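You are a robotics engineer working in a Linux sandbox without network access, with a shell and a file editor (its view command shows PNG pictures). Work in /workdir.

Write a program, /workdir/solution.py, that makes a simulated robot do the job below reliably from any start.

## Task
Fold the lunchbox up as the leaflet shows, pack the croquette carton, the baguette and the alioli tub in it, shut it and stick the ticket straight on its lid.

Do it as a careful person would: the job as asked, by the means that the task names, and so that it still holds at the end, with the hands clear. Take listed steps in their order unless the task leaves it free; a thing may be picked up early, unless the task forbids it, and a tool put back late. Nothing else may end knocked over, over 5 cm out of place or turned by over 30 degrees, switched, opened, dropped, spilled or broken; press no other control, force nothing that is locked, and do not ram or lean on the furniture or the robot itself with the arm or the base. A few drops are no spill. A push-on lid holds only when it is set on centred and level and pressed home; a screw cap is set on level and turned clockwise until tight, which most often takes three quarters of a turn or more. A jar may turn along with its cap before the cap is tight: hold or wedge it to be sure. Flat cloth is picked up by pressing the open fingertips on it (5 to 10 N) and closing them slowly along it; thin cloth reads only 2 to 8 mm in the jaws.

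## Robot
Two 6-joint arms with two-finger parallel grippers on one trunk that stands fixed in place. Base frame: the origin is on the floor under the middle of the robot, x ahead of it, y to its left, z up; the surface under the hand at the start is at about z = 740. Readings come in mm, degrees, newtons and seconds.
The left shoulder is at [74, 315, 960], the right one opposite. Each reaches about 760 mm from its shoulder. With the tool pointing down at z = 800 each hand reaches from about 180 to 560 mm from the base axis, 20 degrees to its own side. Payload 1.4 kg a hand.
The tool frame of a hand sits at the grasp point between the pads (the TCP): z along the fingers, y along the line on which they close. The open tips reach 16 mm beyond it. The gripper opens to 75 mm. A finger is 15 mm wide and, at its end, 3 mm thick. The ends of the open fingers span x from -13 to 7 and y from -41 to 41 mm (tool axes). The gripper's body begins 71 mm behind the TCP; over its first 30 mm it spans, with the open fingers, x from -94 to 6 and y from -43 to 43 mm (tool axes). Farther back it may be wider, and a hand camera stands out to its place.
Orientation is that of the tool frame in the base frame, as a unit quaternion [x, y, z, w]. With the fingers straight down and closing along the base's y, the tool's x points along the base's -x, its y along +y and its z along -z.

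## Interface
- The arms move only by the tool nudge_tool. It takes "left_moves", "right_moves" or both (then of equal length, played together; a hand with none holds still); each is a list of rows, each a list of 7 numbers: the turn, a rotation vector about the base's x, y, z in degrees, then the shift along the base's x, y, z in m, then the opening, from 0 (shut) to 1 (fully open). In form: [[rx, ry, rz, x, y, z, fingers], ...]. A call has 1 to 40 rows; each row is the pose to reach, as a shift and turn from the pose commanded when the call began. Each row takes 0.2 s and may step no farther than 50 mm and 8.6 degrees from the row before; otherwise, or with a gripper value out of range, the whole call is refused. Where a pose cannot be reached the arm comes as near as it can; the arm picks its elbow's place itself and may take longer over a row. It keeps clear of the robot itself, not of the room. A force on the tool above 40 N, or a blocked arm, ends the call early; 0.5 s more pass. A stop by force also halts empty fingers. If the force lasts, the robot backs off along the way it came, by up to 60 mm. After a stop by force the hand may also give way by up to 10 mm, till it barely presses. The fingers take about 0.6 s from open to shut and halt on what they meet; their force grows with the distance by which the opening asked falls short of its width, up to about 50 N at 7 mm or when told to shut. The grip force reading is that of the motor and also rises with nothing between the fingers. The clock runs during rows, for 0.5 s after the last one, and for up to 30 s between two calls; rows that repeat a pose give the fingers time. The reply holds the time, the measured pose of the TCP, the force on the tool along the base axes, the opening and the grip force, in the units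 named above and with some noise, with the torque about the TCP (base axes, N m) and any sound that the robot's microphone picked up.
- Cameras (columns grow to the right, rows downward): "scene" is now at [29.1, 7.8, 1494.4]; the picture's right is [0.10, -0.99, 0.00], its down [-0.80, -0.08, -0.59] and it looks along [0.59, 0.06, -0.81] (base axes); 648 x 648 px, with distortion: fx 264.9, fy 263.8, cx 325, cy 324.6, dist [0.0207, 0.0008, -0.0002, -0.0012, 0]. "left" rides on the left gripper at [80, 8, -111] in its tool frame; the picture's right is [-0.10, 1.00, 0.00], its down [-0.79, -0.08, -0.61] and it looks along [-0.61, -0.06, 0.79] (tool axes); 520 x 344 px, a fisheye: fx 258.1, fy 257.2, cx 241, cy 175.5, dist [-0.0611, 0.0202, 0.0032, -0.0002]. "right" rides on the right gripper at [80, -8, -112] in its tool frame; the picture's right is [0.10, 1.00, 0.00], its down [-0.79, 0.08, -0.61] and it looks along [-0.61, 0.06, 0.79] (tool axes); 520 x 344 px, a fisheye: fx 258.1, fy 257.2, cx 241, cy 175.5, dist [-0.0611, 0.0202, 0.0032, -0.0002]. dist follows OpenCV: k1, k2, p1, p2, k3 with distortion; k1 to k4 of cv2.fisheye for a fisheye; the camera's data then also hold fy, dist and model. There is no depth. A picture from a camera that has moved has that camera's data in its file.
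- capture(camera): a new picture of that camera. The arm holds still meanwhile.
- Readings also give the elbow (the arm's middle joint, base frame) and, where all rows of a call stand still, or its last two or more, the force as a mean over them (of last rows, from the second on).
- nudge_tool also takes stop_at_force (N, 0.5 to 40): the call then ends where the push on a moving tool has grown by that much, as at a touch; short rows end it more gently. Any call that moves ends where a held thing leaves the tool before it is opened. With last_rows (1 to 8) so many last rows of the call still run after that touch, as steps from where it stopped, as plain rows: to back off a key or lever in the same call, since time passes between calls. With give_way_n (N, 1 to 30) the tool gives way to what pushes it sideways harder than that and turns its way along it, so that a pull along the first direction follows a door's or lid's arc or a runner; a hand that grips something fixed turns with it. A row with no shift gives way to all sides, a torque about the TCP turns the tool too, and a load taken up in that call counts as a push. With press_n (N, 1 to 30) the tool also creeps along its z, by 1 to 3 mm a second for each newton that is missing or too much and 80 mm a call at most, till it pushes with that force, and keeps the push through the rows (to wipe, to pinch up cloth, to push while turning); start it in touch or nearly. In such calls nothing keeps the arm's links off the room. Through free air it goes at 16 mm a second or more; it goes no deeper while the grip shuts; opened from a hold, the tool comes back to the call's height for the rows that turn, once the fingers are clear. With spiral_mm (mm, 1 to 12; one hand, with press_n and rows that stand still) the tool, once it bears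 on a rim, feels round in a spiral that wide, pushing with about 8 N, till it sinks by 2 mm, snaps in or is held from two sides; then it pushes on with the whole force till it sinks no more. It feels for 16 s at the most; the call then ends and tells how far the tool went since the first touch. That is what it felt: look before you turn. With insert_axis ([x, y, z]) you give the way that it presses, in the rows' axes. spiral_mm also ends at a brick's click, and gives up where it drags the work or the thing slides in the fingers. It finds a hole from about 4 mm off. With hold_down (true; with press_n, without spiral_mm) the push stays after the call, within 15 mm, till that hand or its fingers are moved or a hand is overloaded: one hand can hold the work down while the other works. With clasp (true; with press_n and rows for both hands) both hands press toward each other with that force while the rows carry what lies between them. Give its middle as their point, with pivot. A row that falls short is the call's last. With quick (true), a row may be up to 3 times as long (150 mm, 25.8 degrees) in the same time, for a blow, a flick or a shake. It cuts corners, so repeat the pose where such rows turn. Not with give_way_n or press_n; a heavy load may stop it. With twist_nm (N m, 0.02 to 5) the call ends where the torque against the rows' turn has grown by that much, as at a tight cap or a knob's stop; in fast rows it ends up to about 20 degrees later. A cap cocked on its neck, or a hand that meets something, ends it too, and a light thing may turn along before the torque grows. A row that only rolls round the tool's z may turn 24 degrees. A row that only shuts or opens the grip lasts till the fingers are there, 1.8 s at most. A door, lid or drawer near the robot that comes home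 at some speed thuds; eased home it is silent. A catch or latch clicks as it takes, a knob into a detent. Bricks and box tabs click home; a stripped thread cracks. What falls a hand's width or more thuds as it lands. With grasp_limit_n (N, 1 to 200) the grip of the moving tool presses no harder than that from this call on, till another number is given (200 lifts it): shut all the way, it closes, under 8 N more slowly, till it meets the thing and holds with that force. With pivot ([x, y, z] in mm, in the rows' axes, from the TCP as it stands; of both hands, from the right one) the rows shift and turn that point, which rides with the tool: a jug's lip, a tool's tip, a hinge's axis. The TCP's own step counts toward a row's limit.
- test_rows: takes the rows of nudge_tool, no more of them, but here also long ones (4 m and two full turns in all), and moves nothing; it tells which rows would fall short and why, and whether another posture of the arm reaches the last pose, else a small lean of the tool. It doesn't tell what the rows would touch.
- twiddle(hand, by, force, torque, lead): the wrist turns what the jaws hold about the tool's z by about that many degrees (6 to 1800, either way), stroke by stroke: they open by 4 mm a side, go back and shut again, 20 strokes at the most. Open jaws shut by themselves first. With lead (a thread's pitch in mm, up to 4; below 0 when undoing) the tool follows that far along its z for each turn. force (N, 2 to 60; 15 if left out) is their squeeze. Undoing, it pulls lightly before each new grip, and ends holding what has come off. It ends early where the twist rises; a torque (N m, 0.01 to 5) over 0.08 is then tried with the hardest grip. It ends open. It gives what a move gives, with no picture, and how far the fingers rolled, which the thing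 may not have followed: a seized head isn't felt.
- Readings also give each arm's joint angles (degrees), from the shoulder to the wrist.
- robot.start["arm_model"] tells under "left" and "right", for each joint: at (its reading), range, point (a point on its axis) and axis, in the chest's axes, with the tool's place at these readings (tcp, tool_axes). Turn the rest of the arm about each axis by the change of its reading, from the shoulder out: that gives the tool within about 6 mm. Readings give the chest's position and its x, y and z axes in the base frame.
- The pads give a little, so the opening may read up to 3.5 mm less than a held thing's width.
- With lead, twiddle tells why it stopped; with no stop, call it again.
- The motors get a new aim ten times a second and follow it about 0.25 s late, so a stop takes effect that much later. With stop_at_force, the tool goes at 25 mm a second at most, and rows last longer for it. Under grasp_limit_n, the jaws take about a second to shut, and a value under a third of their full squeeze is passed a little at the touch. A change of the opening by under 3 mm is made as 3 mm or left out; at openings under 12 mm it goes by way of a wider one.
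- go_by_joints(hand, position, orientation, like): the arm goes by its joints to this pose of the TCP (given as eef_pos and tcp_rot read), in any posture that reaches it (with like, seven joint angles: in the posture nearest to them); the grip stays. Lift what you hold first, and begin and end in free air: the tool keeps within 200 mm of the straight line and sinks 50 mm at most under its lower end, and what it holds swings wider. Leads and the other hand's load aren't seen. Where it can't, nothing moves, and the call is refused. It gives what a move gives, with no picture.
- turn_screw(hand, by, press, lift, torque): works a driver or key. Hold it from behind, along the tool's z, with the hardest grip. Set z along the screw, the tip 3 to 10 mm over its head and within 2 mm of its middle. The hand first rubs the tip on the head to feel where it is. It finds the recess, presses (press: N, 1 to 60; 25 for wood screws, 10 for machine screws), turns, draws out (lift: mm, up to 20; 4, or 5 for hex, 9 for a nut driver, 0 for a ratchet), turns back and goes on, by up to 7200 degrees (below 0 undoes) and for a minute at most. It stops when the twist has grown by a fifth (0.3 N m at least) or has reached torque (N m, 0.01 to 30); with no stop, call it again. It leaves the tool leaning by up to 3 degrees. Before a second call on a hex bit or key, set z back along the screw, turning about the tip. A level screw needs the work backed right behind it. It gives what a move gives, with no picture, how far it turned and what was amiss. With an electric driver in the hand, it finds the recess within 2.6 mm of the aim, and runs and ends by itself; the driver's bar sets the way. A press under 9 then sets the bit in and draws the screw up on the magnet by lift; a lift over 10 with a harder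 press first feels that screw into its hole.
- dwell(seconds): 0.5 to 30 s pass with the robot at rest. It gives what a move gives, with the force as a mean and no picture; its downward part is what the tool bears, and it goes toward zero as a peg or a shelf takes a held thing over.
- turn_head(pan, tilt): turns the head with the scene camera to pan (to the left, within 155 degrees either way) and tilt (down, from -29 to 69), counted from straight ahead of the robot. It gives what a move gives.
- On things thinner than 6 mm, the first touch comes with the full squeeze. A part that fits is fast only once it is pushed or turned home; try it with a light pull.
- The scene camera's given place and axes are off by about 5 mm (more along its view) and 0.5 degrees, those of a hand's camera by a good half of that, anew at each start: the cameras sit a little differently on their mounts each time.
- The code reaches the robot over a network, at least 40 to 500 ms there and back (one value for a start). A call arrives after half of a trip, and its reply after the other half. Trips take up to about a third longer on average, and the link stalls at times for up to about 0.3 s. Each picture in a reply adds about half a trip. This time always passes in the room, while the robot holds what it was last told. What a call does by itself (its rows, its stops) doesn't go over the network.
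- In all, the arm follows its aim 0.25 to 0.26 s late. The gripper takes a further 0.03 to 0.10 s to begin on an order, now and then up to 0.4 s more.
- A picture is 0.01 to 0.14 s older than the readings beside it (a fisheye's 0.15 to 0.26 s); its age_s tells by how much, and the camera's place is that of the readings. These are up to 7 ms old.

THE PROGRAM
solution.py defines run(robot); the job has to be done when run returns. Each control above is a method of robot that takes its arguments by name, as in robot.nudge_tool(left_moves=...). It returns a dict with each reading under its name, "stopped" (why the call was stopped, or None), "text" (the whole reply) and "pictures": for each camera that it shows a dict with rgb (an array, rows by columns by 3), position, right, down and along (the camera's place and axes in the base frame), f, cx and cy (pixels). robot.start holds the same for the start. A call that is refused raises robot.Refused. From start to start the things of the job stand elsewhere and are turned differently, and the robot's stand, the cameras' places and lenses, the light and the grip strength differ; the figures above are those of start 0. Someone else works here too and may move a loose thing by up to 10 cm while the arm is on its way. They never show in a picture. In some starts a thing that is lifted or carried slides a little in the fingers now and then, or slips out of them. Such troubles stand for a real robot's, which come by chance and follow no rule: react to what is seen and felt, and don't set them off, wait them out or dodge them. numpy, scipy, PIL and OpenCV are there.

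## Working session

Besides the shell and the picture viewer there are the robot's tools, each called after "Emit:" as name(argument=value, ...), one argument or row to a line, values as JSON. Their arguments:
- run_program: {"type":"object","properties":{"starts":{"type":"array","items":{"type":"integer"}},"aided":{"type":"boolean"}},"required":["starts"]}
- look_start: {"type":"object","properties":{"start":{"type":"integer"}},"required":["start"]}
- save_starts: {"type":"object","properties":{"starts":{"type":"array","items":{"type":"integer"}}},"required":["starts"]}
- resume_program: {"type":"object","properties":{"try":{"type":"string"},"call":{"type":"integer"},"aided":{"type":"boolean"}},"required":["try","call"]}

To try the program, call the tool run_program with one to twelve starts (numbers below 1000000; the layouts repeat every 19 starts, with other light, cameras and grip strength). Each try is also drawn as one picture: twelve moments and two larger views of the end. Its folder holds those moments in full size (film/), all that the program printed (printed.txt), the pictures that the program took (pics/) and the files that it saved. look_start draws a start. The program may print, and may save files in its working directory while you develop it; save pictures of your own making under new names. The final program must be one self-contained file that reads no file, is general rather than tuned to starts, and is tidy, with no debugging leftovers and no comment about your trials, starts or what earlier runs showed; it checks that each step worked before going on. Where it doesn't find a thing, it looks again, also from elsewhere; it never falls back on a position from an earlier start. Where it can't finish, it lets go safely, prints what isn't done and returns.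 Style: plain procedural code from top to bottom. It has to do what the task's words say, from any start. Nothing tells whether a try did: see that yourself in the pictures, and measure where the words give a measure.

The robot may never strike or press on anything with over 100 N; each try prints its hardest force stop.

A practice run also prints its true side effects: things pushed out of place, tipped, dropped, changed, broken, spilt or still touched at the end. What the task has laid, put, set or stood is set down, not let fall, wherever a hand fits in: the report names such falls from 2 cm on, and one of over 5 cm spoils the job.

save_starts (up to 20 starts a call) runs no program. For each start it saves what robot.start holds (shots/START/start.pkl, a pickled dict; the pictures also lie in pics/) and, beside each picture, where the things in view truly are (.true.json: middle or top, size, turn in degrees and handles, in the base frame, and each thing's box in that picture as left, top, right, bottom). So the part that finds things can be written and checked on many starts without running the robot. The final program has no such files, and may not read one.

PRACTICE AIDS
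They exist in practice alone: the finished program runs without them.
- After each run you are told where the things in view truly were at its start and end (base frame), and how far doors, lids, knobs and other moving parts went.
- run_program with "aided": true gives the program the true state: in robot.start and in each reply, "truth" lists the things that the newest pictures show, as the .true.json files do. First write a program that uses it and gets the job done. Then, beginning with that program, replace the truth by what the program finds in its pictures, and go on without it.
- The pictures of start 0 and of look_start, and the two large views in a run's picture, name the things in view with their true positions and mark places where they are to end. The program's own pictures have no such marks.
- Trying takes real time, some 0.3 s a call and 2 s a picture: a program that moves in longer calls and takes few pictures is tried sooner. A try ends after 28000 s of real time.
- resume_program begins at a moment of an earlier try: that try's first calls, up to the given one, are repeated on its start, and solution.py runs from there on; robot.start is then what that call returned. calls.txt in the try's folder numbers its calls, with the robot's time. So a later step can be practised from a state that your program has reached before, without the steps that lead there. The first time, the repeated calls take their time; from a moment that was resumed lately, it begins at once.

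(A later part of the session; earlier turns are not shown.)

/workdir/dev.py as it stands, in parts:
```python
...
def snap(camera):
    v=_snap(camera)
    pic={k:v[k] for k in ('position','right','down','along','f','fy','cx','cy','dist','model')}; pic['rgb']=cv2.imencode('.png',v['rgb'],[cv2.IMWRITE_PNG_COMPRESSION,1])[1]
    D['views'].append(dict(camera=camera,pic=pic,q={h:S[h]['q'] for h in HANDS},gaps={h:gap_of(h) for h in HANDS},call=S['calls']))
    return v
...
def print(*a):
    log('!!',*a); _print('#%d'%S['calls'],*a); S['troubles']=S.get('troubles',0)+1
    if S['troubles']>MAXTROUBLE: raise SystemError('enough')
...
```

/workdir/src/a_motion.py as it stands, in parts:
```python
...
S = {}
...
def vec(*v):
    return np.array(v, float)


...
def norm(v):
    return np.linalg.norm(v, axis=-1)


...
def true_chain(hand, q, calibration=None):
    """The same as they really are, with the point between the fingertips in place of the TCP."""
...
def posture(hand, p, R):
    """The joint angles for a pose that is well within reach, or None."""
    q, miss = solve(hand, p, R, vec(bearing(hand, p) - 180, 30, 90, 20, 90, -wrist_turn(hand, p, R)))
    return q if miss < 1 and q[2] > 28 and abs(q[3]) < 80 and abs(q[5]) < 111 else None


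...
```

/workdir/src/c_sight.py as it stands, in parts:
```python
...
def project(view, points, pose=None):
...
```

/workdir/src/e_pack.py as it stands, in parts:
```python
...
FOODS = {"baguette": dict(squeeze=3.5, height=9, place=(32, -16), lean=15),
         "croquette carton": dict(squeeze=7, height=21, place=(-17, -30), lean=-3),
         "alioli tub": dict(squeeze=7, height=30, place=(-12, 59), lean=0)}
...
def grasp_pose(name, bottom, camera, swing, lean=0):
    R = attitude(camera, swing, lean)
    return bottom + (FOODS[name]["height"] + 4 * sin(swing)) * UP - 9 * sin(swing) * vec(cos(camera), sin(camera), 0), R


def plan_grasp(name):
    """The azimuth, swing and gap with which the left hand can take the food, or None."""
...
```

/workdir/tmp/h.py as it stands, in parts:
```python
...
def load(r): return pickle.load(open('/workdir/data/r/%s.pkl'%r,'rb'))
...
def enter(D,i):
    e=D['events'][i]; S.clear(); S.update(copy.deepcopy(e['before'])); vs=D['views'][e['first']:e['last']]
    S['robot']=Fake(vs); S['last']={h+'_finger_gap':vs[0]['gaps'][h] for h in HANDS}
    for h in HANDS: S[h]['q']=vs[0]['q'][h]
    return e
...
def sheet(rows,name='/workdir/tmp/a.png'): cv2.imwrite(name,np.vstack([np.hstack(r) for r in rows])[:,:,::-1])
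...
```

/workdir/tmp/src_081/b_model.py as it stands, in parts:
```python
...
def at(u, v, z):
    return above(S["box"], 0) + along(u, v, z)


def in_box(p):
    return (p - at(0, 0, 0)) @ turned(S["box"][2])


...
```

Emit:
run_program(
  starts=[0,1,13,16],
  aided=true,
)

```text
start 0: the program ran to its end; ended at 1145 s after 858 calls; force stops 0; side effects: alioli tub was let fall 2 cm into its place; picture: runs/082_start0/film.png
truly, at the start (base frame, mm): lunchbox middle [313.0, 19.0, 741.0], turned -72.0 degrees; croquette carton middle [469.0, 294.0, 756.0], turned 56.0 degrees; lunchbox inside top [317.0, 20.0, 743.0], turned -72.0 degrees; baguette middle [677.0, 387.0, 755.0], turned -51.0 degrees; alioli tub middle [497.0, 415.0, 762.0], turned 90.0 degrees; ticket middle [498.0, -266.0, 815.0], turned -70.0 degrees; lunchbox right front ear middle [266.0, -131.0, 741.0], turned to -0.0 degrees (shut 90.0, open 0.0); lunchbox front wall middle [225.0, -10.0, 741.0], turned to 0.0 degrees (shut 90.0, open 0.0); lunchbox right outer wall middle [356.0, -109.0, 741.0], turned to 0.0 degrees (shut 90.0, open 0.0); lunchbox right wall top middle [367.0, -142.0, 741.0], turned to 0.0 degrees (shut 90.0, open 0.0); lunchbox right inner wall middle [378.0, -175.0, 741.0], turned to 0.0 degrees (shut 90.0, open 0.0); lunchbox right back ear middle [440.0, -73.0, 741.0], turned to 0.0 degrees (shut 90.0, open 0.0); lunchbox back wall middle [401.0, 48.0, 741.0], turned to -0.0 degrees (shut 90.0, open 0.0); lunchbox left front ear middle [186.0, 111.0, 741.0], turned to -0.0 degrees (shut 90.0, open 0.0); lunchbox left outer wall middle [270.0, 147.0, 741.0], turned to 0.0 degrees (shut 90.0, open 0.0); lunchbox left wall top middle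 [259.0, 180.0, 741.0], turned to 0.0 degrees (shut 90.0, open 0.0)
truly, at the end (base frame, mm): ticket middle [417.0, -3.0, 804.0], turned -87.0 degrees; label feeder middle [539.0, -251.0, 777.0], turned -70.0 degrees; lunchbox left wall top middle [406.0, 115.0, 804.0], turned to 93.3 degrees (shut 90.0, open 0.0); lunchbox left outer wall middle [406.0, 119.0, 773.0], turned to 89.6 degrees (shut 90.0, open 0.0); lunchbox right wall top middle [417.0, -85.0, 804.0], turned to 92.1 degrees (shut 90.0, open 0.0); lunchbox left inner wall middle [407.0, 112.0, 773.0], turned to 86.1 degrees (shut 90.0, open 0.0); lunchbox left lid wing middle [407.0, 108.0, 779.0], turned to 89.0 degrees (shut 90.0, open 0.0); lunchbox right outer wall middle [417.0, -88.0, 773.0], turned to 89.6 degrees (shut 90.0, open 0.0); lunchbox right inner wall middle [416.0, -81.0, 773.0], turned to 87.2 degrees (shut 90.0, open 0.0)
truly, parts that move: lunchbox right front ear turns from 90 (shut) to 0 (open) degrees: -0 at the start, -4.5 to 172 on the way, 89.5 at the end; lunchbox front wall turns from 90 (shut) to 0 (open) degrees: 0 at the start, 0 to 137.5 on the way, 89.2 at the end; lunchbox right outer wall turns from 90 (shut) to 0 (open) degrees: 0 at the start, 0 to 90.4 on the way, 89.6 at the end; lunchbox right wall top turns from 90 (shut) to 0 (open) degrees: 0 at the start, 0 to 98.6 on the way, 92.1 at the end; lunchbox right inner wall turns from 90 (shut) to 0 (open) degrees: 0 at the start, 0 to 108.4 on the way, 87.2 at the end; lunchbox right back ear turns from 90 (shut) to 0 (open) degrees: 0 at the start, 0 to 172 on the way, 89.6 at the end; lunchbox back wall turns from 90 (shut) to 0 (open) degrees: -0 at the start, -0 to 91.2 on the way, 91.2 at the end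; lunchbox left front ear turns from 90 (shut) to 0 (open) degrees: -0 at the start, -4.5 to 172 on the way, 89.5 at the end
#24 make room: the fingers missed the croquette carton

start 1: the program ran to its end; ended at 1318 s after 788 calls; force stops 0; side effects: none; picture: runs/082_start1/film.png
truly, at the start (base frame, mm): lunchbox middle [303.0, 20.0, 741.0], turned -99.0 degrees; croquette carton middle [639.0, 238.0, 756.0], turned -94.0 degrees; lunchbox inside top [307.0, 20.0, 743.0], turned -99.0 degrees; baguette middle [487.0, 228.0, 755.0], turned -50.0 degrees; alioli tub middle [265.0, 286.0, 762.0], turned 88.0 degrees; ticket middle [371.0, -409.0, 815.0], turned -100.0 degrees; lunchbox right outer wall middle [282.0, -113.0, 741.0], turned to 0.0 degrees (shut 90.0, open 0.0); lunchbox right front ear middle [193.0, -91.0, 741.0], turned to -0.0 degrees (shut 90.0, open 0.0); lunchbox left outer wall middle [323.0, 154.0, 741.0], turned to 0.0 degrees (shut 90.0, open 0.0); lunchbox left wall top middle [329.0, 188.0, 741.0], turned to 0.0 degrees (shut 90.0, open 0.0); lunchbox front wall middle [211.0, 35.0, 741.0], turned to 0.0 degrees (shut 90.0, open 0.0); lunchbox right wall top middle [277.0, -147.0, 741.0], turned to 0.0 degrees (shut 90.0, open 0.0); lunchbox left front ear middle [232.0, 160.0, 741.0], turned to -0.0 degrees (shut 90.0, open 0.0); lunchbox left inner wall middle [334.0, 222.0, 741.0], turned to 0.0 degrees (shut 90.0, open 0.0); lunchbox right back ear middle [374.0, -119.0, 741.0], turned to 0.0 degrees (shut 90.0, open 0.0); lunchbox right inner wall middle [272.0, -181.0, 741.0], turned to 0.0 degrees (shut 90.0, open 0.0)
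truly, at the end (base frame, mm): lunchbox middle [393.0, 2.0, 741.0], turned -91.0 degrees; croquette carton middle [564.0, 246.0, 756.0], turned -95.0 degrees; lunchbox inside top [397.0, 1.0, 743.0], turned -91.0 degrees; baguette middle [427.0, -14.0, 758.0], turned -90.0 degrees; alioli tub middle [476.0, 244.0, 762.0], turned 67.0 degrees; ticket middle [371.0, -409.0, 815.0], turned -100.0 degrees; lunchbox left lid wing middle [460.0, 115.0, 865.0], turned to 0.0 degrees (shut 90.0, open 0.0); lunchbox left wall top middle [395.0, 102.0, 804.0], turned to 93.7 degrees (shut 90.0, open 0.0); lunchbox left outer wall middle [396.0, 105.0, 773.0], turned to 89.6 degrees (shut 90.0, open 0.0); lunchbox left inner wall middle [395.0, 98.0, 773.0], turned to 85.7 degrees (shut 90.0, open 0.0); lunchbox lid middle [458.0, 0.0, 864.0], turned to -1.4 degrees (shut 90.0, open 0.0); lunchbox tuck flap middle [461.0, 0.0, 952.0], turned to -0.0 degrees (shut 90.0, open 0.0); lunchbox back wall middle [455.0, 0.0, 773.0], turned to 89.2 degrees (shut 90.0, open 0.0); label feeder middle [414.0, -417.0, 777.0], turned -100.0 degrees; lunchbox front wall middle [331.0, 3.0, 773.0], turned to 89.3 degrees (shut 90.0, open 0.0); lunchbox right wall top middle [391.0, -99.0, 804.0], turned to 93.5 degrees (shut 90.0, open 0.0)
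truly, parts that move: lunchbox right outer wall turns from 90 (shut) to 0 (open) degrees: 0 at the start, 0 to 90.4 on the way, 89.6 at the end; lunchbox right front ear turns from 90 (shut) to 0 (open) degrees: -0 at the start, -7.1 to 172 on the way, 89.5 at the end; lunchbox left outer wall turns from 90 (shut) to 0 (open) degrees: 0 at the start, 0 to 90.4 on the way, 89.6 at the end; lunchbox left wall top turns from 90 (shut) to 0 (open) degrees: 0 at the start, 0 to 98.9 on the way, 93.7 at the end; lunchbox front wall turns from 90 (shut) to 0 (open) degrees: 0 at the start, 0 to 139.1 on the way, 89.3 at the end; lunchbox right wall top turns from 90 (shut) to 0 (open) degrees: 0 at the start, 0 to 99.3 on the way, 93.5 at the end; lunchbox left front ear turns from 90 (shut) to 0 (open) degrees: -0 at the start, -7.1 to 172 on the way, 89.5 at the end; lunchbox left inner wall turns from 90 (shut) to 0 (open) degrees: 0 at the start, 0 to 109.1 on the way, 85.7 at the end
#507 pack the croquette carton: the alioli tub has moved
#652 pack the croquette carton: the croquette carton is out of reach
#788 pack the croquette carton: the croquette carton is out of reach
END enough 15

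start 13: the program ran to its end; ended at 1290 s after 879 calls; force stops 1, the hardest at 40 N; side effects: none; picture: runs/082_start13/film.png
truly, at the start (base frame, mm): lunchbox middle [439.0, -112.0, 741.0], turned -116.0 degrees; croquette carton middle [623.0, 165.0, 756.0], turned -178.0 degrees; lunchbox inside top [443.0, -114.0, 743.0], turned -116.0 degrees; baguette middle [639.0, 89.0, 755.0], turned 174.0 degrees; alioli tub middle [430.0, 330.0, 762.0], turned 98.0 degrees; ticket middle [528.0, -492.0, 815.0], turned -66.0 degrees; lunchbox left front ear middle [414.0, 43.0, 741.0], turned to -0.0 degrees (shut 90.0, open 0.0); lunchbox right front ear middle [300.0, -185.0, 741.0], turned to -0.0 degrees (shut 90.0, open 0.0); lunchbox front wall middle [356.0, -71.0, 741.0], turned to 0.0 degrees (shut 90.0, open 0.0); lunchbox right outer wall middle [379.0, -233.0, 741.0], turned to 0.0 degrees (shut 90.0, open 0.0); lunchbox right wall top middle [364.0, -264.0, 741.0], turned to 0.0 degrees (shut 90.0, open 0.0); lunchbox right inner wall middle [348.0, -295.0, 741.0], turned to 0.0 degrees (shut 90.0, open 0.0); lunchbox left outer wall middle [499.0, 9.0, 741.0], turned to 0.0 degrees (shut 90.0, open 0.0); lunchbox left wall top middle [515.0, 40.0, 741.0], turned to 0.0 degrees (shut 90.0, open 0.0); lunchbox left inner wall middle [530.0, 71.0, 741.0], turned to 0.0 degrees (shut 90.0, open 0.0); lunchbox right back ear middle [465.0, -267.0, 741.0], turned to 0.0 degrees (shut 90.0, open 0.0)
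truly, at the end (base frame, mm): ticket middle [415.0, -28.0, 805.0], turned -88.0 degrees; label feeder middle [567.0, -474.0, 777.0], turned -66.0 degrees; lunchbox left wall top middle [401.0, 91.0, 804.0], turned to 93.6 degrees (shut 90.0, open 0.0); lunchbox right wall top middle [412.0, -109.0, 804.0], turned to 92.7 degrees (shut 90.0, open 0.0); lunchbox left outer wall middle [401.0, 94.0, 773.0], turned to 89.6 degrees (shut 90.0, open 0.0); lunchbox left inner wall middle [401.0, 87.0, 773.0], turned to 85.8 degrees (shut 90.0, open 0.0); lunchbox left lid wing middle [402.0, 83.0, 779.0], turned to 89.0 degrees (shut 90.0, open 0.0); lunchbox right outer wall middle [413.0, -112.0, 773.0], turned to 89.6 degrees (shut 90.0, open 0.0); lunchbox right inner wall middle [412.0, -105.0, 773.0], turned to 86.7 degrees (shut 90.0, open 0.0); lunchbox right lid wing middle [412.0, -101.0, 779.0], turned to 89.0 degrees (shut 90.0, open 0.0)
truly, parts that move: lunchbox left front ear turns from 90 (shut) to 0 (open) degrees: -0 at the start, -4.8 to 172 on the way, 89.5 at the end; lunchbox right front ear turns from 90 (shut) to 0 (open) degrees: -0 at the start, -4.8 to 172 on the way, 89.5 at the end; lunchbox front wall turns from 90 (shut) to 0 (open) degrees: 0 at the start, 0 to 137.9 on the way, 89.2 at the end; lunchbox right outer wall turns from 90 (shut) to 0 (open) degrees: 0 at the start, 0 to 90.4 on the way, 89.6 at the end; lunchbox right wall top turns from 90 (shut) to 0 (open) degrees: 0 at the start, 0 to 99.7 on the way, 92.7 at the end; lunchbox right inner wall turns from 90 (shut) to 0 (open) degrees: 0 at the start, 0 to 105.7 on the way, 86.7 at the end; lunchbox left outer wall turns from 90 (shut) to 0 (open) degrees: 0 at the start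, 0 to 90.4 on the way, 89.6 at the end; lunchbox left wall top turns from 90 (shut) to 0 (open) degrees: 0 at the start, 0 to 99 on the way, 93.6 at the end
#72 make room: it did not take
#279 crease the front wall: a hand was stopped on its way

start 16: the program ran to its end; ended at 941 s after 630 calls; force stops 0; side effects: none; picture: runs/082_start16/film.png
truly, at the start (base frame, mm): lunchbox middle [255.0, -33.0, 741.0], turned -77.0 degrees; croquette carton middle [397.0, 320.0, 756.0], turned -55.0 degrees; lunchbox inside top [259.0, -32.0, 743.0], turned -77.0 degrees; baguette middle [432.0, 203.0, 755.0], turned -6.0 degrees; alioli tub middle [546.0, 368.0, 762.0], turned 117.0 degrees; ticket middle [374.0, -455.0, 815.0], turned -85.0 degrees; lunchbox right back ear middle [373.0, -136.0, 741.0], turned to 0.0 degrees (shut 90.0, open 0.0); lunchbox right outer wall middle [286.0, -165.0, 741.0], turned to 0.0 degrees (shut 90.0, open 0.0); lunchbox back wall middle [346.0, -12.0, 741.0], turned to -0.0 degrees (shut 90.0, open 0.0); lunchbox right wall top middle [294.0, -199.0, 741.0], turned to 0.0 degrees (shut 90.0, open 0.0); lunchbox left back ear middle [315.0, 112.0, 741.0], turned to 0.0 degrees (shut 90.0, open 0.0); lunchbox right inner wall middle [302.0, -232.0, 741.0], turned to 0.0 degrees (shut 90.0, open 0.0); lunchbox left inner wall middle [208.0, 165.0, 741.0], turned to 0.0 degrees (shut 90.0, open 0.0); lunchbox left lid wing middle [409.0, 122.0, 741.0], turned to 0.0 degrees (shut 90.0, open 0.0); lunchbox right front ear middle [195.0, -178.0, 741.0], turned to -0.0 degrees (shut 90.0, open 0.0); lunchbox right lid wing middle [462.0, -103.0, 741.0], turned to 0.0 degrees (shut 90.0, open 0.0)
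truly, at the end (base frame, mm): lunchbox middle [404.0, -7.0, 741.0], turned -91.0 degrees; croquette carton middle [384.0, -38.0, 759.0], turned -94.0 degrees; lunchbox inside top [408.0, -7.0, 743.0], turned -91.0 degrees; baguette middle [441.0, -28.0, 758.0], turned -90.0 degrees; alioli tub middle [387.0, 49.0, 767.0], turned 14.0 degrees; ticket middle [374.0, -455.0, 815.0], turned -85.0 degrees; lunchbox tuck flap middle [472.0, -8.0, 952.0], turned to -0.1 degrees (shut 90.0, open 0.0); lunchbox lid middle [469.0, -8.0, 864.0], turned to -1.5 degrees (shut 90.0, open 0.0); lunchbox left lid wing middle [471.0, 108.0, 865.0], turned to 0.1 degrees (shut 90.0, open 0.0); lunchbox right lid wing middle [467.0, -123.0, 865.0], turned to 0.1 degrees (shut 90.0, open 0.0); lunchbox left wall top middle [406.0, 93.0, 804.0], turned to 93.5 degrees (shut 90.0, open 0.0); lunchbox right wall top middle [403.0, -107.0, 804.0], turned to 93.4 degrees (shut 90.0, open 0.0); lunchbox front wall middle [342.0, -6.0, 773.0], turned to 89.4 degrees (shut 90.0, open 0.0); lunchbox back wall middle [466.0, -8.0, 773.0], turned to 89.2 degrees (shut 90.0, open 0.0); lunchbox left inner wall middle [406.0, 90.0, 773.0], turned to 85.9 degrees (shut 90.0, open 0.0); lunchbox left outer wall middle [406.0, 97.0, 773.0], turned to 89.6 degrees (shut 90.0, open 0.0)
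truly, parts that move: lunchbox right back ear turns from 90 (shut) to 0 (open) degrees: 0 at the start, 0 to 172 on the way, 89.5 at the end; lunchbox right outer wall turns from 90 (shut) to 0 (open) degrees: 0 at the start, 0 to 90.4 on the way, 89.6 at the end; lunchbox back wall turns from 90 (shut) to 0 (open) degrees: -0 at the start, -0 to 89.3 on the way, 89.2 at the end; lunchbox right wall top turns from 90 (shut) to 0 (open) degrees: 0 at the start, 0 to 99.1 on the way, 93.4 at the end; lunchbox left back ear turns from 90 (shut) to 0 (open) degrees: 0 at the start, 0 to 172 on the way, 89.5 at the end; lunchbox right inner wall turns from 90 (shut) to 0 (open) degrees: 0 at the start, 0 to 108.9 on the way, 85.9 at the end; lunchbox left inner wall turns from 90 (shut) to 0 (open) degrees: 0 at the start, 0 to 109 on the way, 85.9 at the end; lunchbox left lid wing turns from 90 (shut) to 0 (open) degrees: 0 at the start, 0 to 0.1 on the way, 0.1 at the end
#568 pack the alioli tub: it did not take
#599 pack the alioli tub: the alioli tub was not found
#630 pack the alioli tub: the alioli tub was not found
END enough 16
```

```bash
cd /workdir; for s in 0 1 13 16; do cp runs/082_start$s/data.pkl data/r/082_$s.pkl; done; sed -i 's/    if kind in(.look.,.survey.):/&/' dev.py; python3 tmp/lg.py '082_start0' 3,16 26 | cut -c1-230; python3 tmp/lg.py '082_start16' 16 16 | cut -c1-200
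```

```text
## 082_start0
===== 3 make room #2
match #3 s bag 1.23 [674,378,-50]
match #3 s cro 1.15 [469,285,57]
match #3 s ali 1.15 [495,405,0]
match #3 s tic 1.14 [503,-272,20]
things baguette croquette carton alioli tub ticket e0 #3 None bag[674,378,-50] err[-4,-2,1] z15 t0 cro[469,285,57] err[-2,-1,1] z16 t0 ali[495,405,0] err[-3,-2,0] z22 t0 tic[503,-272,20] err[1,2,-1] z75 t0
station #3 [2,40,0] [np.float64(3.4738130535425853), np.float64(9.130320683505659)] |
match #4 s cro 1.15 [469,285,56]
match #4 s bag 1.24 [674,378,-50]
match #4 s ali 1.15 [495,405,0]
things croquette carton baguette alioli tub e1 #4 None bag[674,378,-50] err[-4,-2,1] z15 t0 cro[469,285,56] err[-2,-1,0] z16 t0 ali[495,405,0] err[-3,-2,0] z22 t0
match #7 l cro 1.14 [470,287,57]
spot left croquette carton e2 #7 None cro[470,287,57] err[-1,1,0] z16 t0
gripped #24 l [241,213,32]e[4,0,10] r1F[1,0,3] g 0.0 |
!! make room: the fingers missed the croquette carton
survey e3 #37 [316,11,19] q0.95 | ERR [0,0,0]
match #39 s bag 1.23 [674,378,-50]
match #39 s cro 1.15 [424,271,50]
match #39 s ali 1.15 [495,405,0]
match #39 s tic 1.14 [503,-272,20]
things baguette croquette carton alioli tub ticket e4 #39 None bag[674,378,-50] err[-4,-2,1] z15 t0 cro[424,271,50] err[-2,-1,-1] z16 t0 ali[495,405,0] err[-3,-2,0] z22 t0 tic[503,-272,20] err[1,2,0] z75 t0
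station #39 [2,40,0] [np.float64(3.4738130535425853), np.float64(9.130320683505659)] |
match #40 s cro 1.15 [424,271,50]
match #40 s bag 1.23 [674,378,-50]
match #40 s ali 1.15 [495,405,0]
things croquette carton baguette alioli tub e5 #40 None bag[674,378,-50] err[-4,-2,1] z15 t0 cro[424,271,50] err[-2,-1,-1] z16 t0 ali[495,405,0] err[-3,-2,0] z22 t0
===== 16 pack the alioli tub #595
match #596 s ali 0.70 [372,70,91]
match #598 s ali 1.15 [495,405,0]
things alioli tub e48 #598 None ali[495,405,0] err[-3,-2,0] z22 t0
match #601 l ali 1.17 [497,406,0]
spot left alioli tub e49 #601 None ali[497,406,0] err[-1,-1,0] z22 t0
gripped #616 l [99,399,30]e[-1,1,0] r0F[1,0,0] g 53.8 | [-1,-1,0] back89 LI86 LO90 LT94 RO90 RT92
lifted #617 l [97,398,86]e[3,1,0] r1F[0,-1,-2] g 53.8 | [-1,-1,0] RO.
look e50 #623 [405,7,1] q0.85 | ERR [1,1,0] left top-4 left inner-12 right inner-15 front89 LFE83 LI74 LT90 RFE82 RI72 RO88
in box bag[33,-16] y-1 z18 t0 cro[-21,-30] y-1 z19 t0
above #629 l [-14,57,101]e[-2,-1,-1] r0F[-3,3,-1] g 53.8 | [-1,-1,0] LI86 LT94 RI87 LFE. RFE. RO.
down #633 l [12,42,56]e[24,-15,21] r6F[-1,2,3] g 53.8 | [0,-1,-1] lid-4 RO90
left #635 l [-7,70,131]e[5,-3,1] r1F[0,1,-1] g 59.7 | [0,-1,-1] RI. lid. RO.
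look e51 #640 [406,6,0] moved [1,-1,0] q0.94 | ERR [1,0,0] left top-3 left inner-12 right inner-15 LFE83 LI74 LT90 RFE82 RI72 RO89
in box bag[33,-16] y-1 z18 t0 cro[-21,-29] y-0 z19 t0 ali[7,64] y-77 z27 t76
match #641 s ali 1.02 [403,69,90]
## 082_start16
===== 16 pack the alioli tub #521
match #522 s ali 0.71 [373,62,90]
match #524 s ali 1.16 [546,373,0]
things alioli tub e41 #524 None ali[546,373,0] err[-1,-1,0] z22 t0
match #527 l ali 1.17 [547,373,0]
spot left alioli tub e42 #527 None ali[547,373,0] err[0,-1,0] z22 t0
gripped #543 l [140,376,30]e[0,1,-1] r0F[3,1,1] g 53.7 | [0,1,0] LI86 LT94 RT93
lifted #544 l [136,376,85]e[1,1,-1] r0F[-1,0,-3] g 53.7 | [0,1,0]
look e43 #550 [405,-1,0] q0.88 | ERR [0,-1,0] left top-4 right top-3 LFE86 RI74 LT. RT.
in box bag[36,-19] y2 z18 t0 cro[-22,-28] y-0 z19 t0
above #556 l [-13,59,101]e[-1,2,-1] r1F[2,-2,0] g 53.7 | [0,1,0] LT94 RI86 RT93 LFE.
down #560 l [10,42,56]e[22,-15,21] r6F[-1,1,1] g 53.8 | lid-4
left #562 l [-10,70,133]e[2,-2,3] r1F[-1,-1,-2] g 59.8 | RI. lid.
look e44 #567 [406,-1,-1] moved [1,0,0] q0.96 | ERR [0,-1,0] left top-3 right top-3 LFE86 RI74 LT. RT.
in box bag[37,-20] y1 z18 t0 cro[-20,-31] y-3 z19 t0 ali[-19,56] y-75 z27 t76
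match #568 s ali 0.92 [380,56,89]
```

```bash
cd /workdir && python3 tmp/lg.py '082_start1' 15 45 'things|!!|behind|pulled|down|spot|match l' | sed -E 's/ err\[[-0-9,]*\] z[0-9]+ t0//g; s/tic\[[-0-9,]*\]//; s/bag\[[-0-9,]*\]//'| cut -c1-130
```

```text
## 082_start1
things croquette carton alioli tub e36 #486 None cro[636,235,86] ali[382,320,0]
spot left croquette carton e37 #489 None cro[639,239,87]
behind #498 l [294,239,15]e[-1,1,1] r0F[-8,0,0] g 44.9 | [-1,0,0] back89 LI86 LO90 LT94
pulled #499 l [202,246,25]e[11,-2,11] r3F[6,-1,1] g 44.9 | [-1,0,0] front89
things croquette carton alioli tub e38 #502 None cro[563,242,86] ali[382,320,0]
things alioli tub croquette carton e39 #503 None cro[563,242,86] ali[382,320,0]
spot left alioli tub e40 #507 None ali[382,320,0]
!! pack the croquette carton: the alioli tub has moved
things croquette carton alioli tub e42 #523 None cro[563,242,86] ali[414,278,0]
things alioli tub croquette carton e43 #524 None cro[563,242,86] ali[414,278,0]
spot left alioli tub e44 #527 None ali[414,279,0]
down #554 l [71,242,32]e[-2,0,0] r0F[-1,1,-1] g 53.8 | [-1,-1,0] back. LO. front.
things croquette carton alioli tub e45 #558 None cro[563,242,86] ali[466,240,0]
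things alioli tub croquette carton e46 #559 None cro[563,242,86] ali[466,240,0]
spot left alioli tub e47 #562 None ali[467,241,0]
down #586 l [74,241,33]e[2,-1,1] r0F[0,0,0] g 53.8 | [-1,-1,0]
things croquette carton alioli tub e48 #590 None cro[563,242,86] ali[472,238,0]
things alioli tub croquette carton e49 #591 None cro[562,242,86] ali[472,238,0]
spot left alioli tub e50 #594 None ali[473,239,0]
down #619 l [72,242,33]e[0,0,1] r0F[0,0,0] g 54.2 | [-1,-1,0]
things croquette carton alioli tub e51 #623 None cro[562,242,86] ali[475,238,0]
things alioli tub croquette carton e52 #624 None cro[562,242,86] ali[475,238,0]
spot left alioli tub e53 #627 None ali[476,241,0]
down #650 l [73,242,32]e[1,0,1] r0F[-1,0,0] g 53.0 | [-1,-1,0]
!! pack the croquette carton: the croquette carton is out of reach
things croquette carton alioli tub e55 #668 None cro[562,242,86] ali[473,240,0]
things alioli tub croquette carton e56 #669 None cro[562,242,86] ali[473,240,0]
spot left alioli tub e57 #672 None ali[474,241,0]
down #693 l [72,243,33]e[0,0,1] r0F[0,1,0] g 54.2 | [-1,-1,0]
things croquette carton alioli tub e58 #697 None cro[563,242,86] ali[470,241,0]
things alioli tub croquette carton e59 #698 None cro[563,242,86] ali[470,241,0]
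spot left alioli tub e60 #701 None ali[471,242,0]
down #725 l [69,243,32]e[-3,0,0] r1F[-1,0,-1] g 53.4 | [-1,-1,0]
things croquette carton alioli tub e61 #729 None cro[563,242,86] ali[466,240,0]
things alioli tub croquette carton e62 #730 None cro[563,242,86] ali[466,240,0]
spot left alioli tub e63 #733 None ali[467,241,0]
down #756 l [69,242,32]e[-3,0,0] r1F[0,0,0] g 53.0 | [-1,-1,0]
things croquette carton alioli tub e64 #760 None cro[563,242,86] ali[467,240,0]
things alioli tub croquette carton e65 #761 None cro[563,242,86] ali[467,240,0]
spot left alioli tub e66 #764 None ali[468,242,0]
down #786 l [74,242,33]e[2,0,1] r0F[0,0,0] g 53.4 | [-1,-1,0]
!! pack the croquette carton: the croquette carton is out of reach
```

```bash
cd /workdir && cat > tmp/t9.py <<'E'
exec(open('/workdir/tmp/h.py').read())
def sc(i,c=None,z=3):
    e=enter(D,i); v=snap('scene'); c=at(0,0,30) if c is None else c
    im=cv2.resize(v['rgb'],None,fx=z,fy=z,interpolation=cv2.INTER_CUBIC)
    return cv2.getRectSubPix(im,(520,344),tuple(map(float,project(v,c[None])[0]*z)))
def hc(i,h): e=enter(D,i); print(e['truth']['more'],S['left'].get('swing'),S['left']['q']); return snap(h)['rgb'][::-1,::-1]
D=load('082_0'); r=[hc(50,'left'),sc(51),hc(51,'left')]
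sheet([r])
E
OMP_NUM_THREADS=1 python3 tmp/t9.py; sed -n '628,636p' runs/082_start0/calls.txt | cut -c1-300; python3 tmp/lg.py '082_start13' 16 16 'down|above|in box'| cut -c1-200
```

```text
{'baguette': (18.0, 0), 'croquette carton': (19.0, 0), 'alioli tub': (101.0, 0), 'ticket': (75.0, 0)} 12 [ 13.9  16.2 111.2  48.6  78.1 -76.8]
{'baguette': (18.0, 0), 'croquette carton': (19.0, 0), 'alioli tub': (27.0, 76), 'ticket': (75.0, 0)} 12 [ 16.1  12.9 105.6  56.5  78.2 -74.2]
628 845.4 s nudge_tool
629 846.2 s nudge_tool
630 847.6 s nudge_tool
631 849.1 s nudge_tool
632 850.5 s nudge_tool
633 851.9 s nudge_tool
634 853.1 s nudge_tool
635 855.8 s nudge_tool
636 857.4 s nudge_tool
## 082_start13
in box bag[35,-15] y-1 z18 t0 cro[-21,-26] y-1 z19 t0
above #655 l [-11,58,102]e[1,0,0] r0F[0,-1,-4] g 53.4 | [-1,3,0] back89 front89 LI86 LO90 LT94 RI87 RT93
down #659 l [-15,59,34]e[-3,2,0] r1F[1,-1,-1] g 53.4 | [-1,3,-1] lid-4 RO90
in box bag[35,-15] y-1 z18 t0 cro[-21,-26] y-1 z19 t0 ali[-13,63] y-88 z25 t0
```

View /workdir/tmp/a.png

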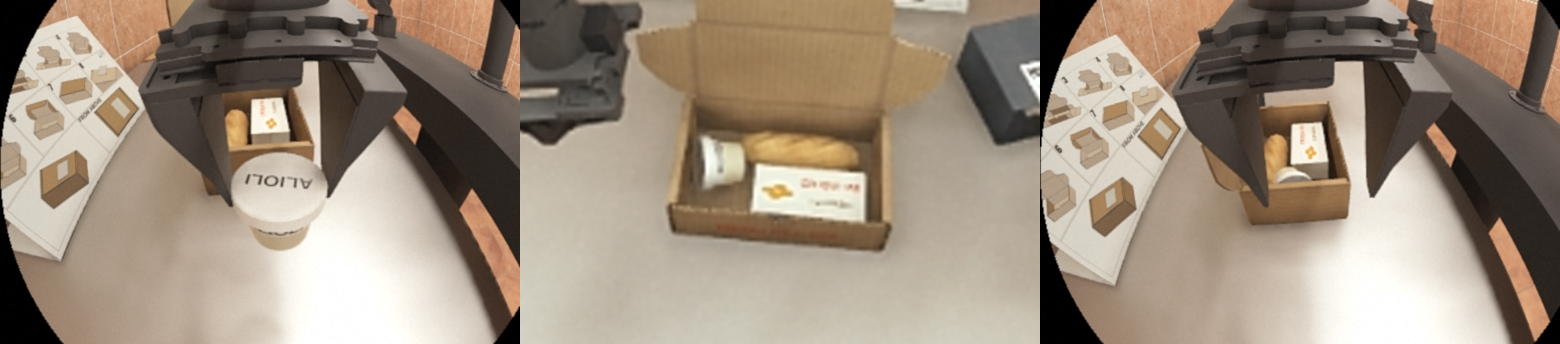

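```bash
cd /workdir && cat > tmp/t9.py <<'E'
exec(open('/workdir/tmp/h.py').read())
D=load('082_0'); enter(D,50)
for n in FOODS:
  for lean in sorted({FOODS[n]['lean'],4}):
    for swing in (0,12,24,30,36):
        p,R=grasp_pose(n,at(*FOODS[n]['place'],3),S['box'][2]+90,swing,lean); q=posture('left',p,R)
        if q is None: print(n,swing,None); continue
        J=true_chain('left',q)[2]; print(n[:3],lean,swing,[in_box(j).round().astype(int).tolist() for j in J[3:]],q.round())
E
OMP_NUM_THREADS=1 python3 tmp/t9.py; ls runs/082_start0/film | head -20
```

```text
bag 4 0 [[16, -59, 266], [47, -89, 194], [22, -61, 157]] [ 44.  62.  59.  55.  93. -47.]
bag 4 12 [[8, -15, 271], [48, -50, 206], [21, -32, 164]] [ 41.  52.  76.  39.  83. -49.]
bag 4 24 [[0, 27, 267], [49, -10, 209], [21, -2, 165]] [ 38.  46.  89.  25.  73. -51.]
bag 4 30 [[-3, 47, 261], [49, 9, 207], [22, 13, 162]] [ 36.  44.  95.  18.  68. -52.]
bag 4 36 [[-6, 66, 254], [49, 28, 204], [22, 28, 158]] [ 34.  43.  99.  11.  63. -52.]
bag 15 0 [[-24, -52, 259], [11, -90, 194], [-6, -61, 153]] [ 47.  54.  76.  38. 101. -45.]
bag 15 12 [[-34, -8, 263], [10, -51, 206], [-7, -32, 159]] [ 44.  46.  90.  23.  92. -48.]
bag 15 24 [[-41, 34, 257], [11, -11, 209], [-7, -2, 160]] [ 41.  41. 102.   9.  81. -51.]
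bag 15 30 [[-44, 54, 251], [12, 9, 207], [-6, 13, 157]] [ 39.  39. 107.   2.  76. -52.]
bag 15 36 [[-46, 73, 243], [13, 29, 203], [-5, 28, 154]] [ 36.  38. 111.  -5.  70. -53.]
cro -3 0 [[-6, -77, 279], [19, -104, 203], [-9, -75, 169]] [ 48.  60.  60.  61.  87. -43.]
cro -3 12 [[-14, -33, 284], [20, -66, 215], [-9, -46, 176]] [ 45.  50.  77.  45.  79. -45.]
cro -3 24 [[-22, 11, 281], [21, -27, 219], [-9, -16, 177]] [ 41.  43.  91.  30.  70. -46.]
cro -3 30 [[-26, 32, 275], [21, -7, 217], [-9, -1, 174]] [ 39.  41.  97.  22.  65. -47.]
cro -3 36 [[-30, 52, 267], [21, 12, 214], [-9, 14, 170]] [ 38.  39. 102.  15.  60. -46.]
cro 4 0 [[-32, -73, 278], [-4, -105, 206], [-27, -75, 169]] [ 50.  55.  70.  51.  93. -41.]
cro 4 12 [[-41, -28, 283], [-4, -67, 219], [-28, -46, 176]] [ 47.  46.  86.  35.  85. -44.]
cro 4 24 [[-48, 16, 278], [-3, -27, 222], [-28, -16, 177]] [ 43.  39.  99.  20.  75. -46.]
cro 4 30 [[-52, 36, 272], [-3, -7, 221], [-27, -1, 174]] [ 41.  37. 104.  13.  70. -46.]
cro 4 36 [[-56, 56, 264], [-2, 12, 217], [-27, 14, 170]] [ 39.  36. 109.   5.  65. -46.]
ali 0 0 [[-12, 14, 288], [18, -12, 214], [-12, 14, 179]] [ 40.  43.  89.  46.  90. -51.]
ali 0 12 [[-20, 56, 293], [19, 27, 225], [-12, 43, 186]] [ 36.  37.  99.  35.  80. -54.]
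ali 0 24 [[-27, 96, 290], [20, 67, 227], [-12, 73, 186]] [ 32.  32. 108.  25.  70. -57.]
ali 0 30 [[-30, 116, 285], [21, 87, 225], [-12, 88, 184]] [ 29.  31. 112.  20.  64. -58.]
ali 0 36 [[-33, 134, 278], [21, 106, 221], [-12, 103, 180]] [ 27.  30. 116.  14.  58. -59.]
ali 4 0 [[-28, 16, 287], [5, -12, 215], [-22, 14, 178]] [ 41.  41.  93.  41.  92. -50.]
ali 4 12 [[-36, 59, 292], [6, 27, 227], [-23, 43, 185]] [ 37.  34. 104.  30.  83. -53.]
ali 4 24 [[-43, 99, 288], [7, 67, 229], [-23, 73, 186]] [ 33.  30. 113.  19.  72. -56.]
ali 4 30 [[-46, 118, 283], [7, 87, 227], [-22, 88, 183]] [ 30.  28. 117.  14.  66. -58.]
ali 4 36 [[-49, 136, 276], [8, 106, 223], [-22, 103, 179]] [ 28.  27. 120.   8.  60. -58.]
00_0s.png
01_106s.png
02_313s.png
03_421s.png
04_587s.png
05_694s.png
06_782s.png
07_859s.png
08_977s.png
09_1040s.png
10_1076s.png
11_1145s.png
```

```bash
cd /workdir && cat > tmp/t9.py <<'E'
exec(open('/workdir/tmp/h.py').read())
D=load('082_1'); enter(D,39); n='croquette carton'; print(S['left']['calibration'])
S['packed']=['baguette','alioli tub']
for yaw in (86,60,30,0,-45):
  o=[]
  for x in (480,500,520,540,550,563,580,600,640,680):
    S['things'][n]=vec(x,242,yaw); p=plan_grasp(n); o.append(None if p is None else p[1])
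  print(yaw,o)
E
OMP_NUM_THREADS=1 python3 tmp/t9.py;  python3 tmp/lg.py '082_start13' 3,7 60 'things|!!|behind|pulled|down|pinched|tipped|gripped|>>|carried|anchored|stroke|look' | sed -E 's/ err\[[-0-9,]*\] z[0-9]+ t0//g; s/tic\[[-0-9,]*\]//; s/things [a-z ]* e/th e/'| cut -c1-170
```

```text
[-0.1  0.9  0.1 -1.6 -0.   2.3 -0.2  0.1 -0.  -0.3  1.9 -3.3  0.2 -1.   0.4 -5.9 -6.5  0.9]
86 [30, 30, 12, 12, 12, None, None, None, None, None]
60 [24, None, 0, 0, None, 12, 18, 30, 54, None]
30 [12, 12, 12, 12, 12, 12, 12, 18, 30, 42]
0 [12, 12, 12, 12, 12, 12, 12, 18, 30, 36]
-45 [12, 12, 12, 12, 12, 12, 18, 18, 30, 42]
## 082_start13
th e0 #3 None bag[640,101,-5] cro[623,176,2] ali[431,338,0] 
th e1 #4 None bag[641,101,-5] cro[623,176,2] ali[431,338,0]
gripped #25 l [42,332,22]e[0,-1,0] r0F[1,1,0] g 51.5 |
down #34 l [-186,510,24]e[-2,-1,0] r1F[-1,-1,1] g 51.5 |
th e3 #38 None bag[642,101,-5] cro[498,437,0] ali[431,338,0]
gripped #59 l [93,274,8]e[-3,1,-4] r0F[-2,-1,0] g 37.1 |
down #68 l [-113,368,13]e[-1,0,1] r1F[1,0,0] g 37.1 |
th e5 #72 None bag[501,279,2] cro[498,437,0] ali[431,338,0]
!! make room: it did not take
th e7 #87 None bag[500,279,3] cro[498,437,0] ali[431,338,0] 
th e8 #88 None bag[500,279,3] cro[498,437,0] ali[431,338,0]
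gripped #109 l [-114,369,10]e[1,0,0] r0F[1,1,0] g 37.1 |
down #115 l [-332,460,11]e[-2,-2,1] r0F[-1,-2,1] g 37.1 |
th e10 #119 None bag[346,458,2] cro[498,437,0] ali[431,338,0]
pinched #243 l [-92,85,0]e[-2,1,-2] r0F[-1,0,22] g 70.6 | [0,1,0]
tipped #245 l [-82,83,13]e[6,-2,-5] r1F[-2,2,21] g 53.4 | [2,1,0] back37 front7
look e22 #252 [403,-3,0] moved [2,-1,0] q0.85 | ERR [-1,-1,0] front-7 base2 front.
pinched #258 l [-93,84,0]e[-3,0,-2] r0F[0,0,22] g 67.9 | [0,2,0] front7 back. base.
tipped #260 l [-87,82,14]e[1,-2,-2] r0F[-4,0,20] g 60.8 | [3,1,0] back36 front32
look e23 #267 [406,-3,0] moved [4,0,0] q0.86 | ERR [-1,-1,0] front-3 base2 front9
pinched #275 l [-92,86,1]e[-3,2,-2] r0F[-1,0,25] g 65.1 | [1,1,0] front12 back. base.
>> #278 stopped in row 3 (left hand): the force on the tool passed its limit at 40 N (the readings
!! crease the front wall: a hand was stopped on its way
pinched #303 l [-88,83,1]e[-3,-1,-2] r0F[-3,0,22] g 67.9 | [1,0,0] front21
tipped #306 l [-74,81,21]e[3,-2,-3] r1F[-2,0,19] g 49.9 | [4,0,-1] back34 front69
gripped #313 r [-75,-42,46]e[6,4,7] r2F[-2,-2,7] g 3.5 | [4,0,-1] back.
carried #318 r [-65,-42,47]e[7,4,4] r2F[0,0,0] g 2.3 | [12,0,-1] back34 front72
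look e25 #323 [378,-1,-1] moved [8,-1,-1] q0.92 | ERR [-2,-1,0] front75
anchored #324 l [17,57,3]e[-3,2,-2] r1F[1,-3,16] g 10.1 | [2,1,0] front72
stroke #325 r [-20,-42,29]e[9,4,0] r2F[-1,0,15] g 2.3 | [2,1,0] front138 LFE-5 RFE-5
look e26 #330 [378,-2,-1] q0.85 | ERR [-2,-2,0] front74 LFE. RFE.
```

```bash
cd /workdir && cat > tmp/pe.py <<'E'
# perception errors of looks in runs
import sys,glob,pickle,numpy as np
np.set_printoptions(precision=0,suppress=True)
for f in sorted(glob.glob('runs/%s/data.pkl'%sys.argv[1])):
    D=pickle.load(open(f,'rb')); o=[]
    for i,e in enumerate(D['events']):
        t=e['truth']
        if e['kind'] not in('look','survey') or t['box'] is None: continue
        F=e['after']['folds']; T=t['folds']; d=e['after']['box']-t['box']; bad=[]
        for k,v in T.items():
            if k.endswith(('top','inner')) or (e['step']>12 and 'ear' in k): continue
            if abs(F.get(k,0)-v)>(9 if k.endswith(('ear','wing','tuck')) or v<15 else 5): bad.append('%s %.0f/%.0f'%(k,F.get(k,0),v))
        for h in('left','right'):
            if h+' top' in T and h+' inner' in T and h+' outer' in e['args']:
                c,m=T[h+' top']+T[h+' inner'],F.get(h+' top',0)+F.get(h+' inner',0)
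                if abs(c-m)>12: bad.append('%s curl %.0f/%.0f'%(h,m,c))
        q=e['after'].get('share',1)
        if bad or np.linalg.norm(d)>4 or q<0.68: o.append('e%d s%d %s q%.2f %s'%(i,e['step'],d.round().astype(int).tolist(),q,','.join(bad)))
    print(f.split('/')[1],' | '.join(o))
E
python3 tmp/pe.py '082*'; python3 tmp/lg.py '082*' 12,13,20 90 'heard|inhand|in box|match|=====' | sed -E 's/ err\[[-0-9,]*\] z[0-9]+ t0//g'| cut -c1-100 | tr '\n' ';' | sed 's/=====/\n/g; s/>> //g; s/heard: //g'
```

```text
082_start0 e31 s12 [1, 1, 0] q0.87 left outer 35/28 | e32 s12 [0, 0, 1] q0.85 left outer 35/28,right curl 162/179 | e33 s12 [0, 1, 0] q0.86 left outer 35/28,right curl 162/179 | e35 s13 [0, 2, 0] q0.86 left curl 164/179 | e36 s13 [0, 0, 0] q0.84 left curl 164/179
082_start1 e25 s12 [1, 0, 0] q0.92 left outer 38/27 | e26 s12 [1, 1, 0] q0.92 left outer 38/27 | e27 s12 [1, 0, 0] q0.89 left outer 38/27 | e29 s13 [1, 0, 0] q0.86 left curl 162/179 | e30 s13 [1, -2, 0] q0.90 left curl 162/179
082_start13 e35 s12 [2, -1, 0] q0.91 left outer 37/28 | e36 s12 [1, -2, 1] q0.91 left outer 37/28 | e37 s12 [1, -1, 0] q0.90 left outer 37/28 | e39 s13 [1, -1, 0] q0.90 left curl 164/179 | e40 s13 [1, -2, 0] q0.86 left curl 164/180 | e56 s17 [0, -1, 0] q0.92 front 84/90
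082_start16 e27 s12 [0, -1, 0] q0.88 right curl 164/179 | e28 s12 [1, 0, 0] q0.88 right curl 164/179
## 082_start0;
 12 close the right side #345;#408 click, click;
 13 close the left side #423;#462 click, click;
 20 stick the ticket on #781;match #782 s tic 0.66 [393,-52,6];match #784 s tic 1.14 [503,-272,20];match #787 r tic 1.10 [502,-273,21];in box tic[9,-20] y-1 z150 t38;match #806 s tic 0.29 [520,-262,28];match #806 s tic 0.93 [429,-7,1];inhand e61 #806 (np.float64(0.5259979518584694), np.float64(-1.9999999999999996)) bag[632,343,-16] c;in box tic[4,-21] y-0 z64 t2;match #851 s tic 1.12 [420,-10,3];## 082_start1;
 12 close the right side #294;#361 click, click;
 13 close the left side #377;#416 click, click;## 082_start13;
 12 close the right side #397;#460 click, click;
 13 close the left side #474;#511 click, click;
 20 stick the ticket on #814;match #815 s tic 0.65 [384,59,-1];match #817 s tic 1.14 [536,-476,25];match #820 r tic 1.11 [541,-481,24];in box tic[10,-14] y-0 z144 t37;match #837 s tic 0.26 [549,-457,30];match #837 s tic 0.93 [424,-11,4];inhand e63 #837 (np.float64(2.610437932144693), np.float64(0.666666666666667)) bag[347,460,1] cro[50;in box tic[6,-19] y-2 z65 t2;match #872 s tic 1.13 [420,-18,2];## 082_start16;
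 12 close the right side #289;#353 click, click;
 13 close the left side #365;#404 click, click;
```

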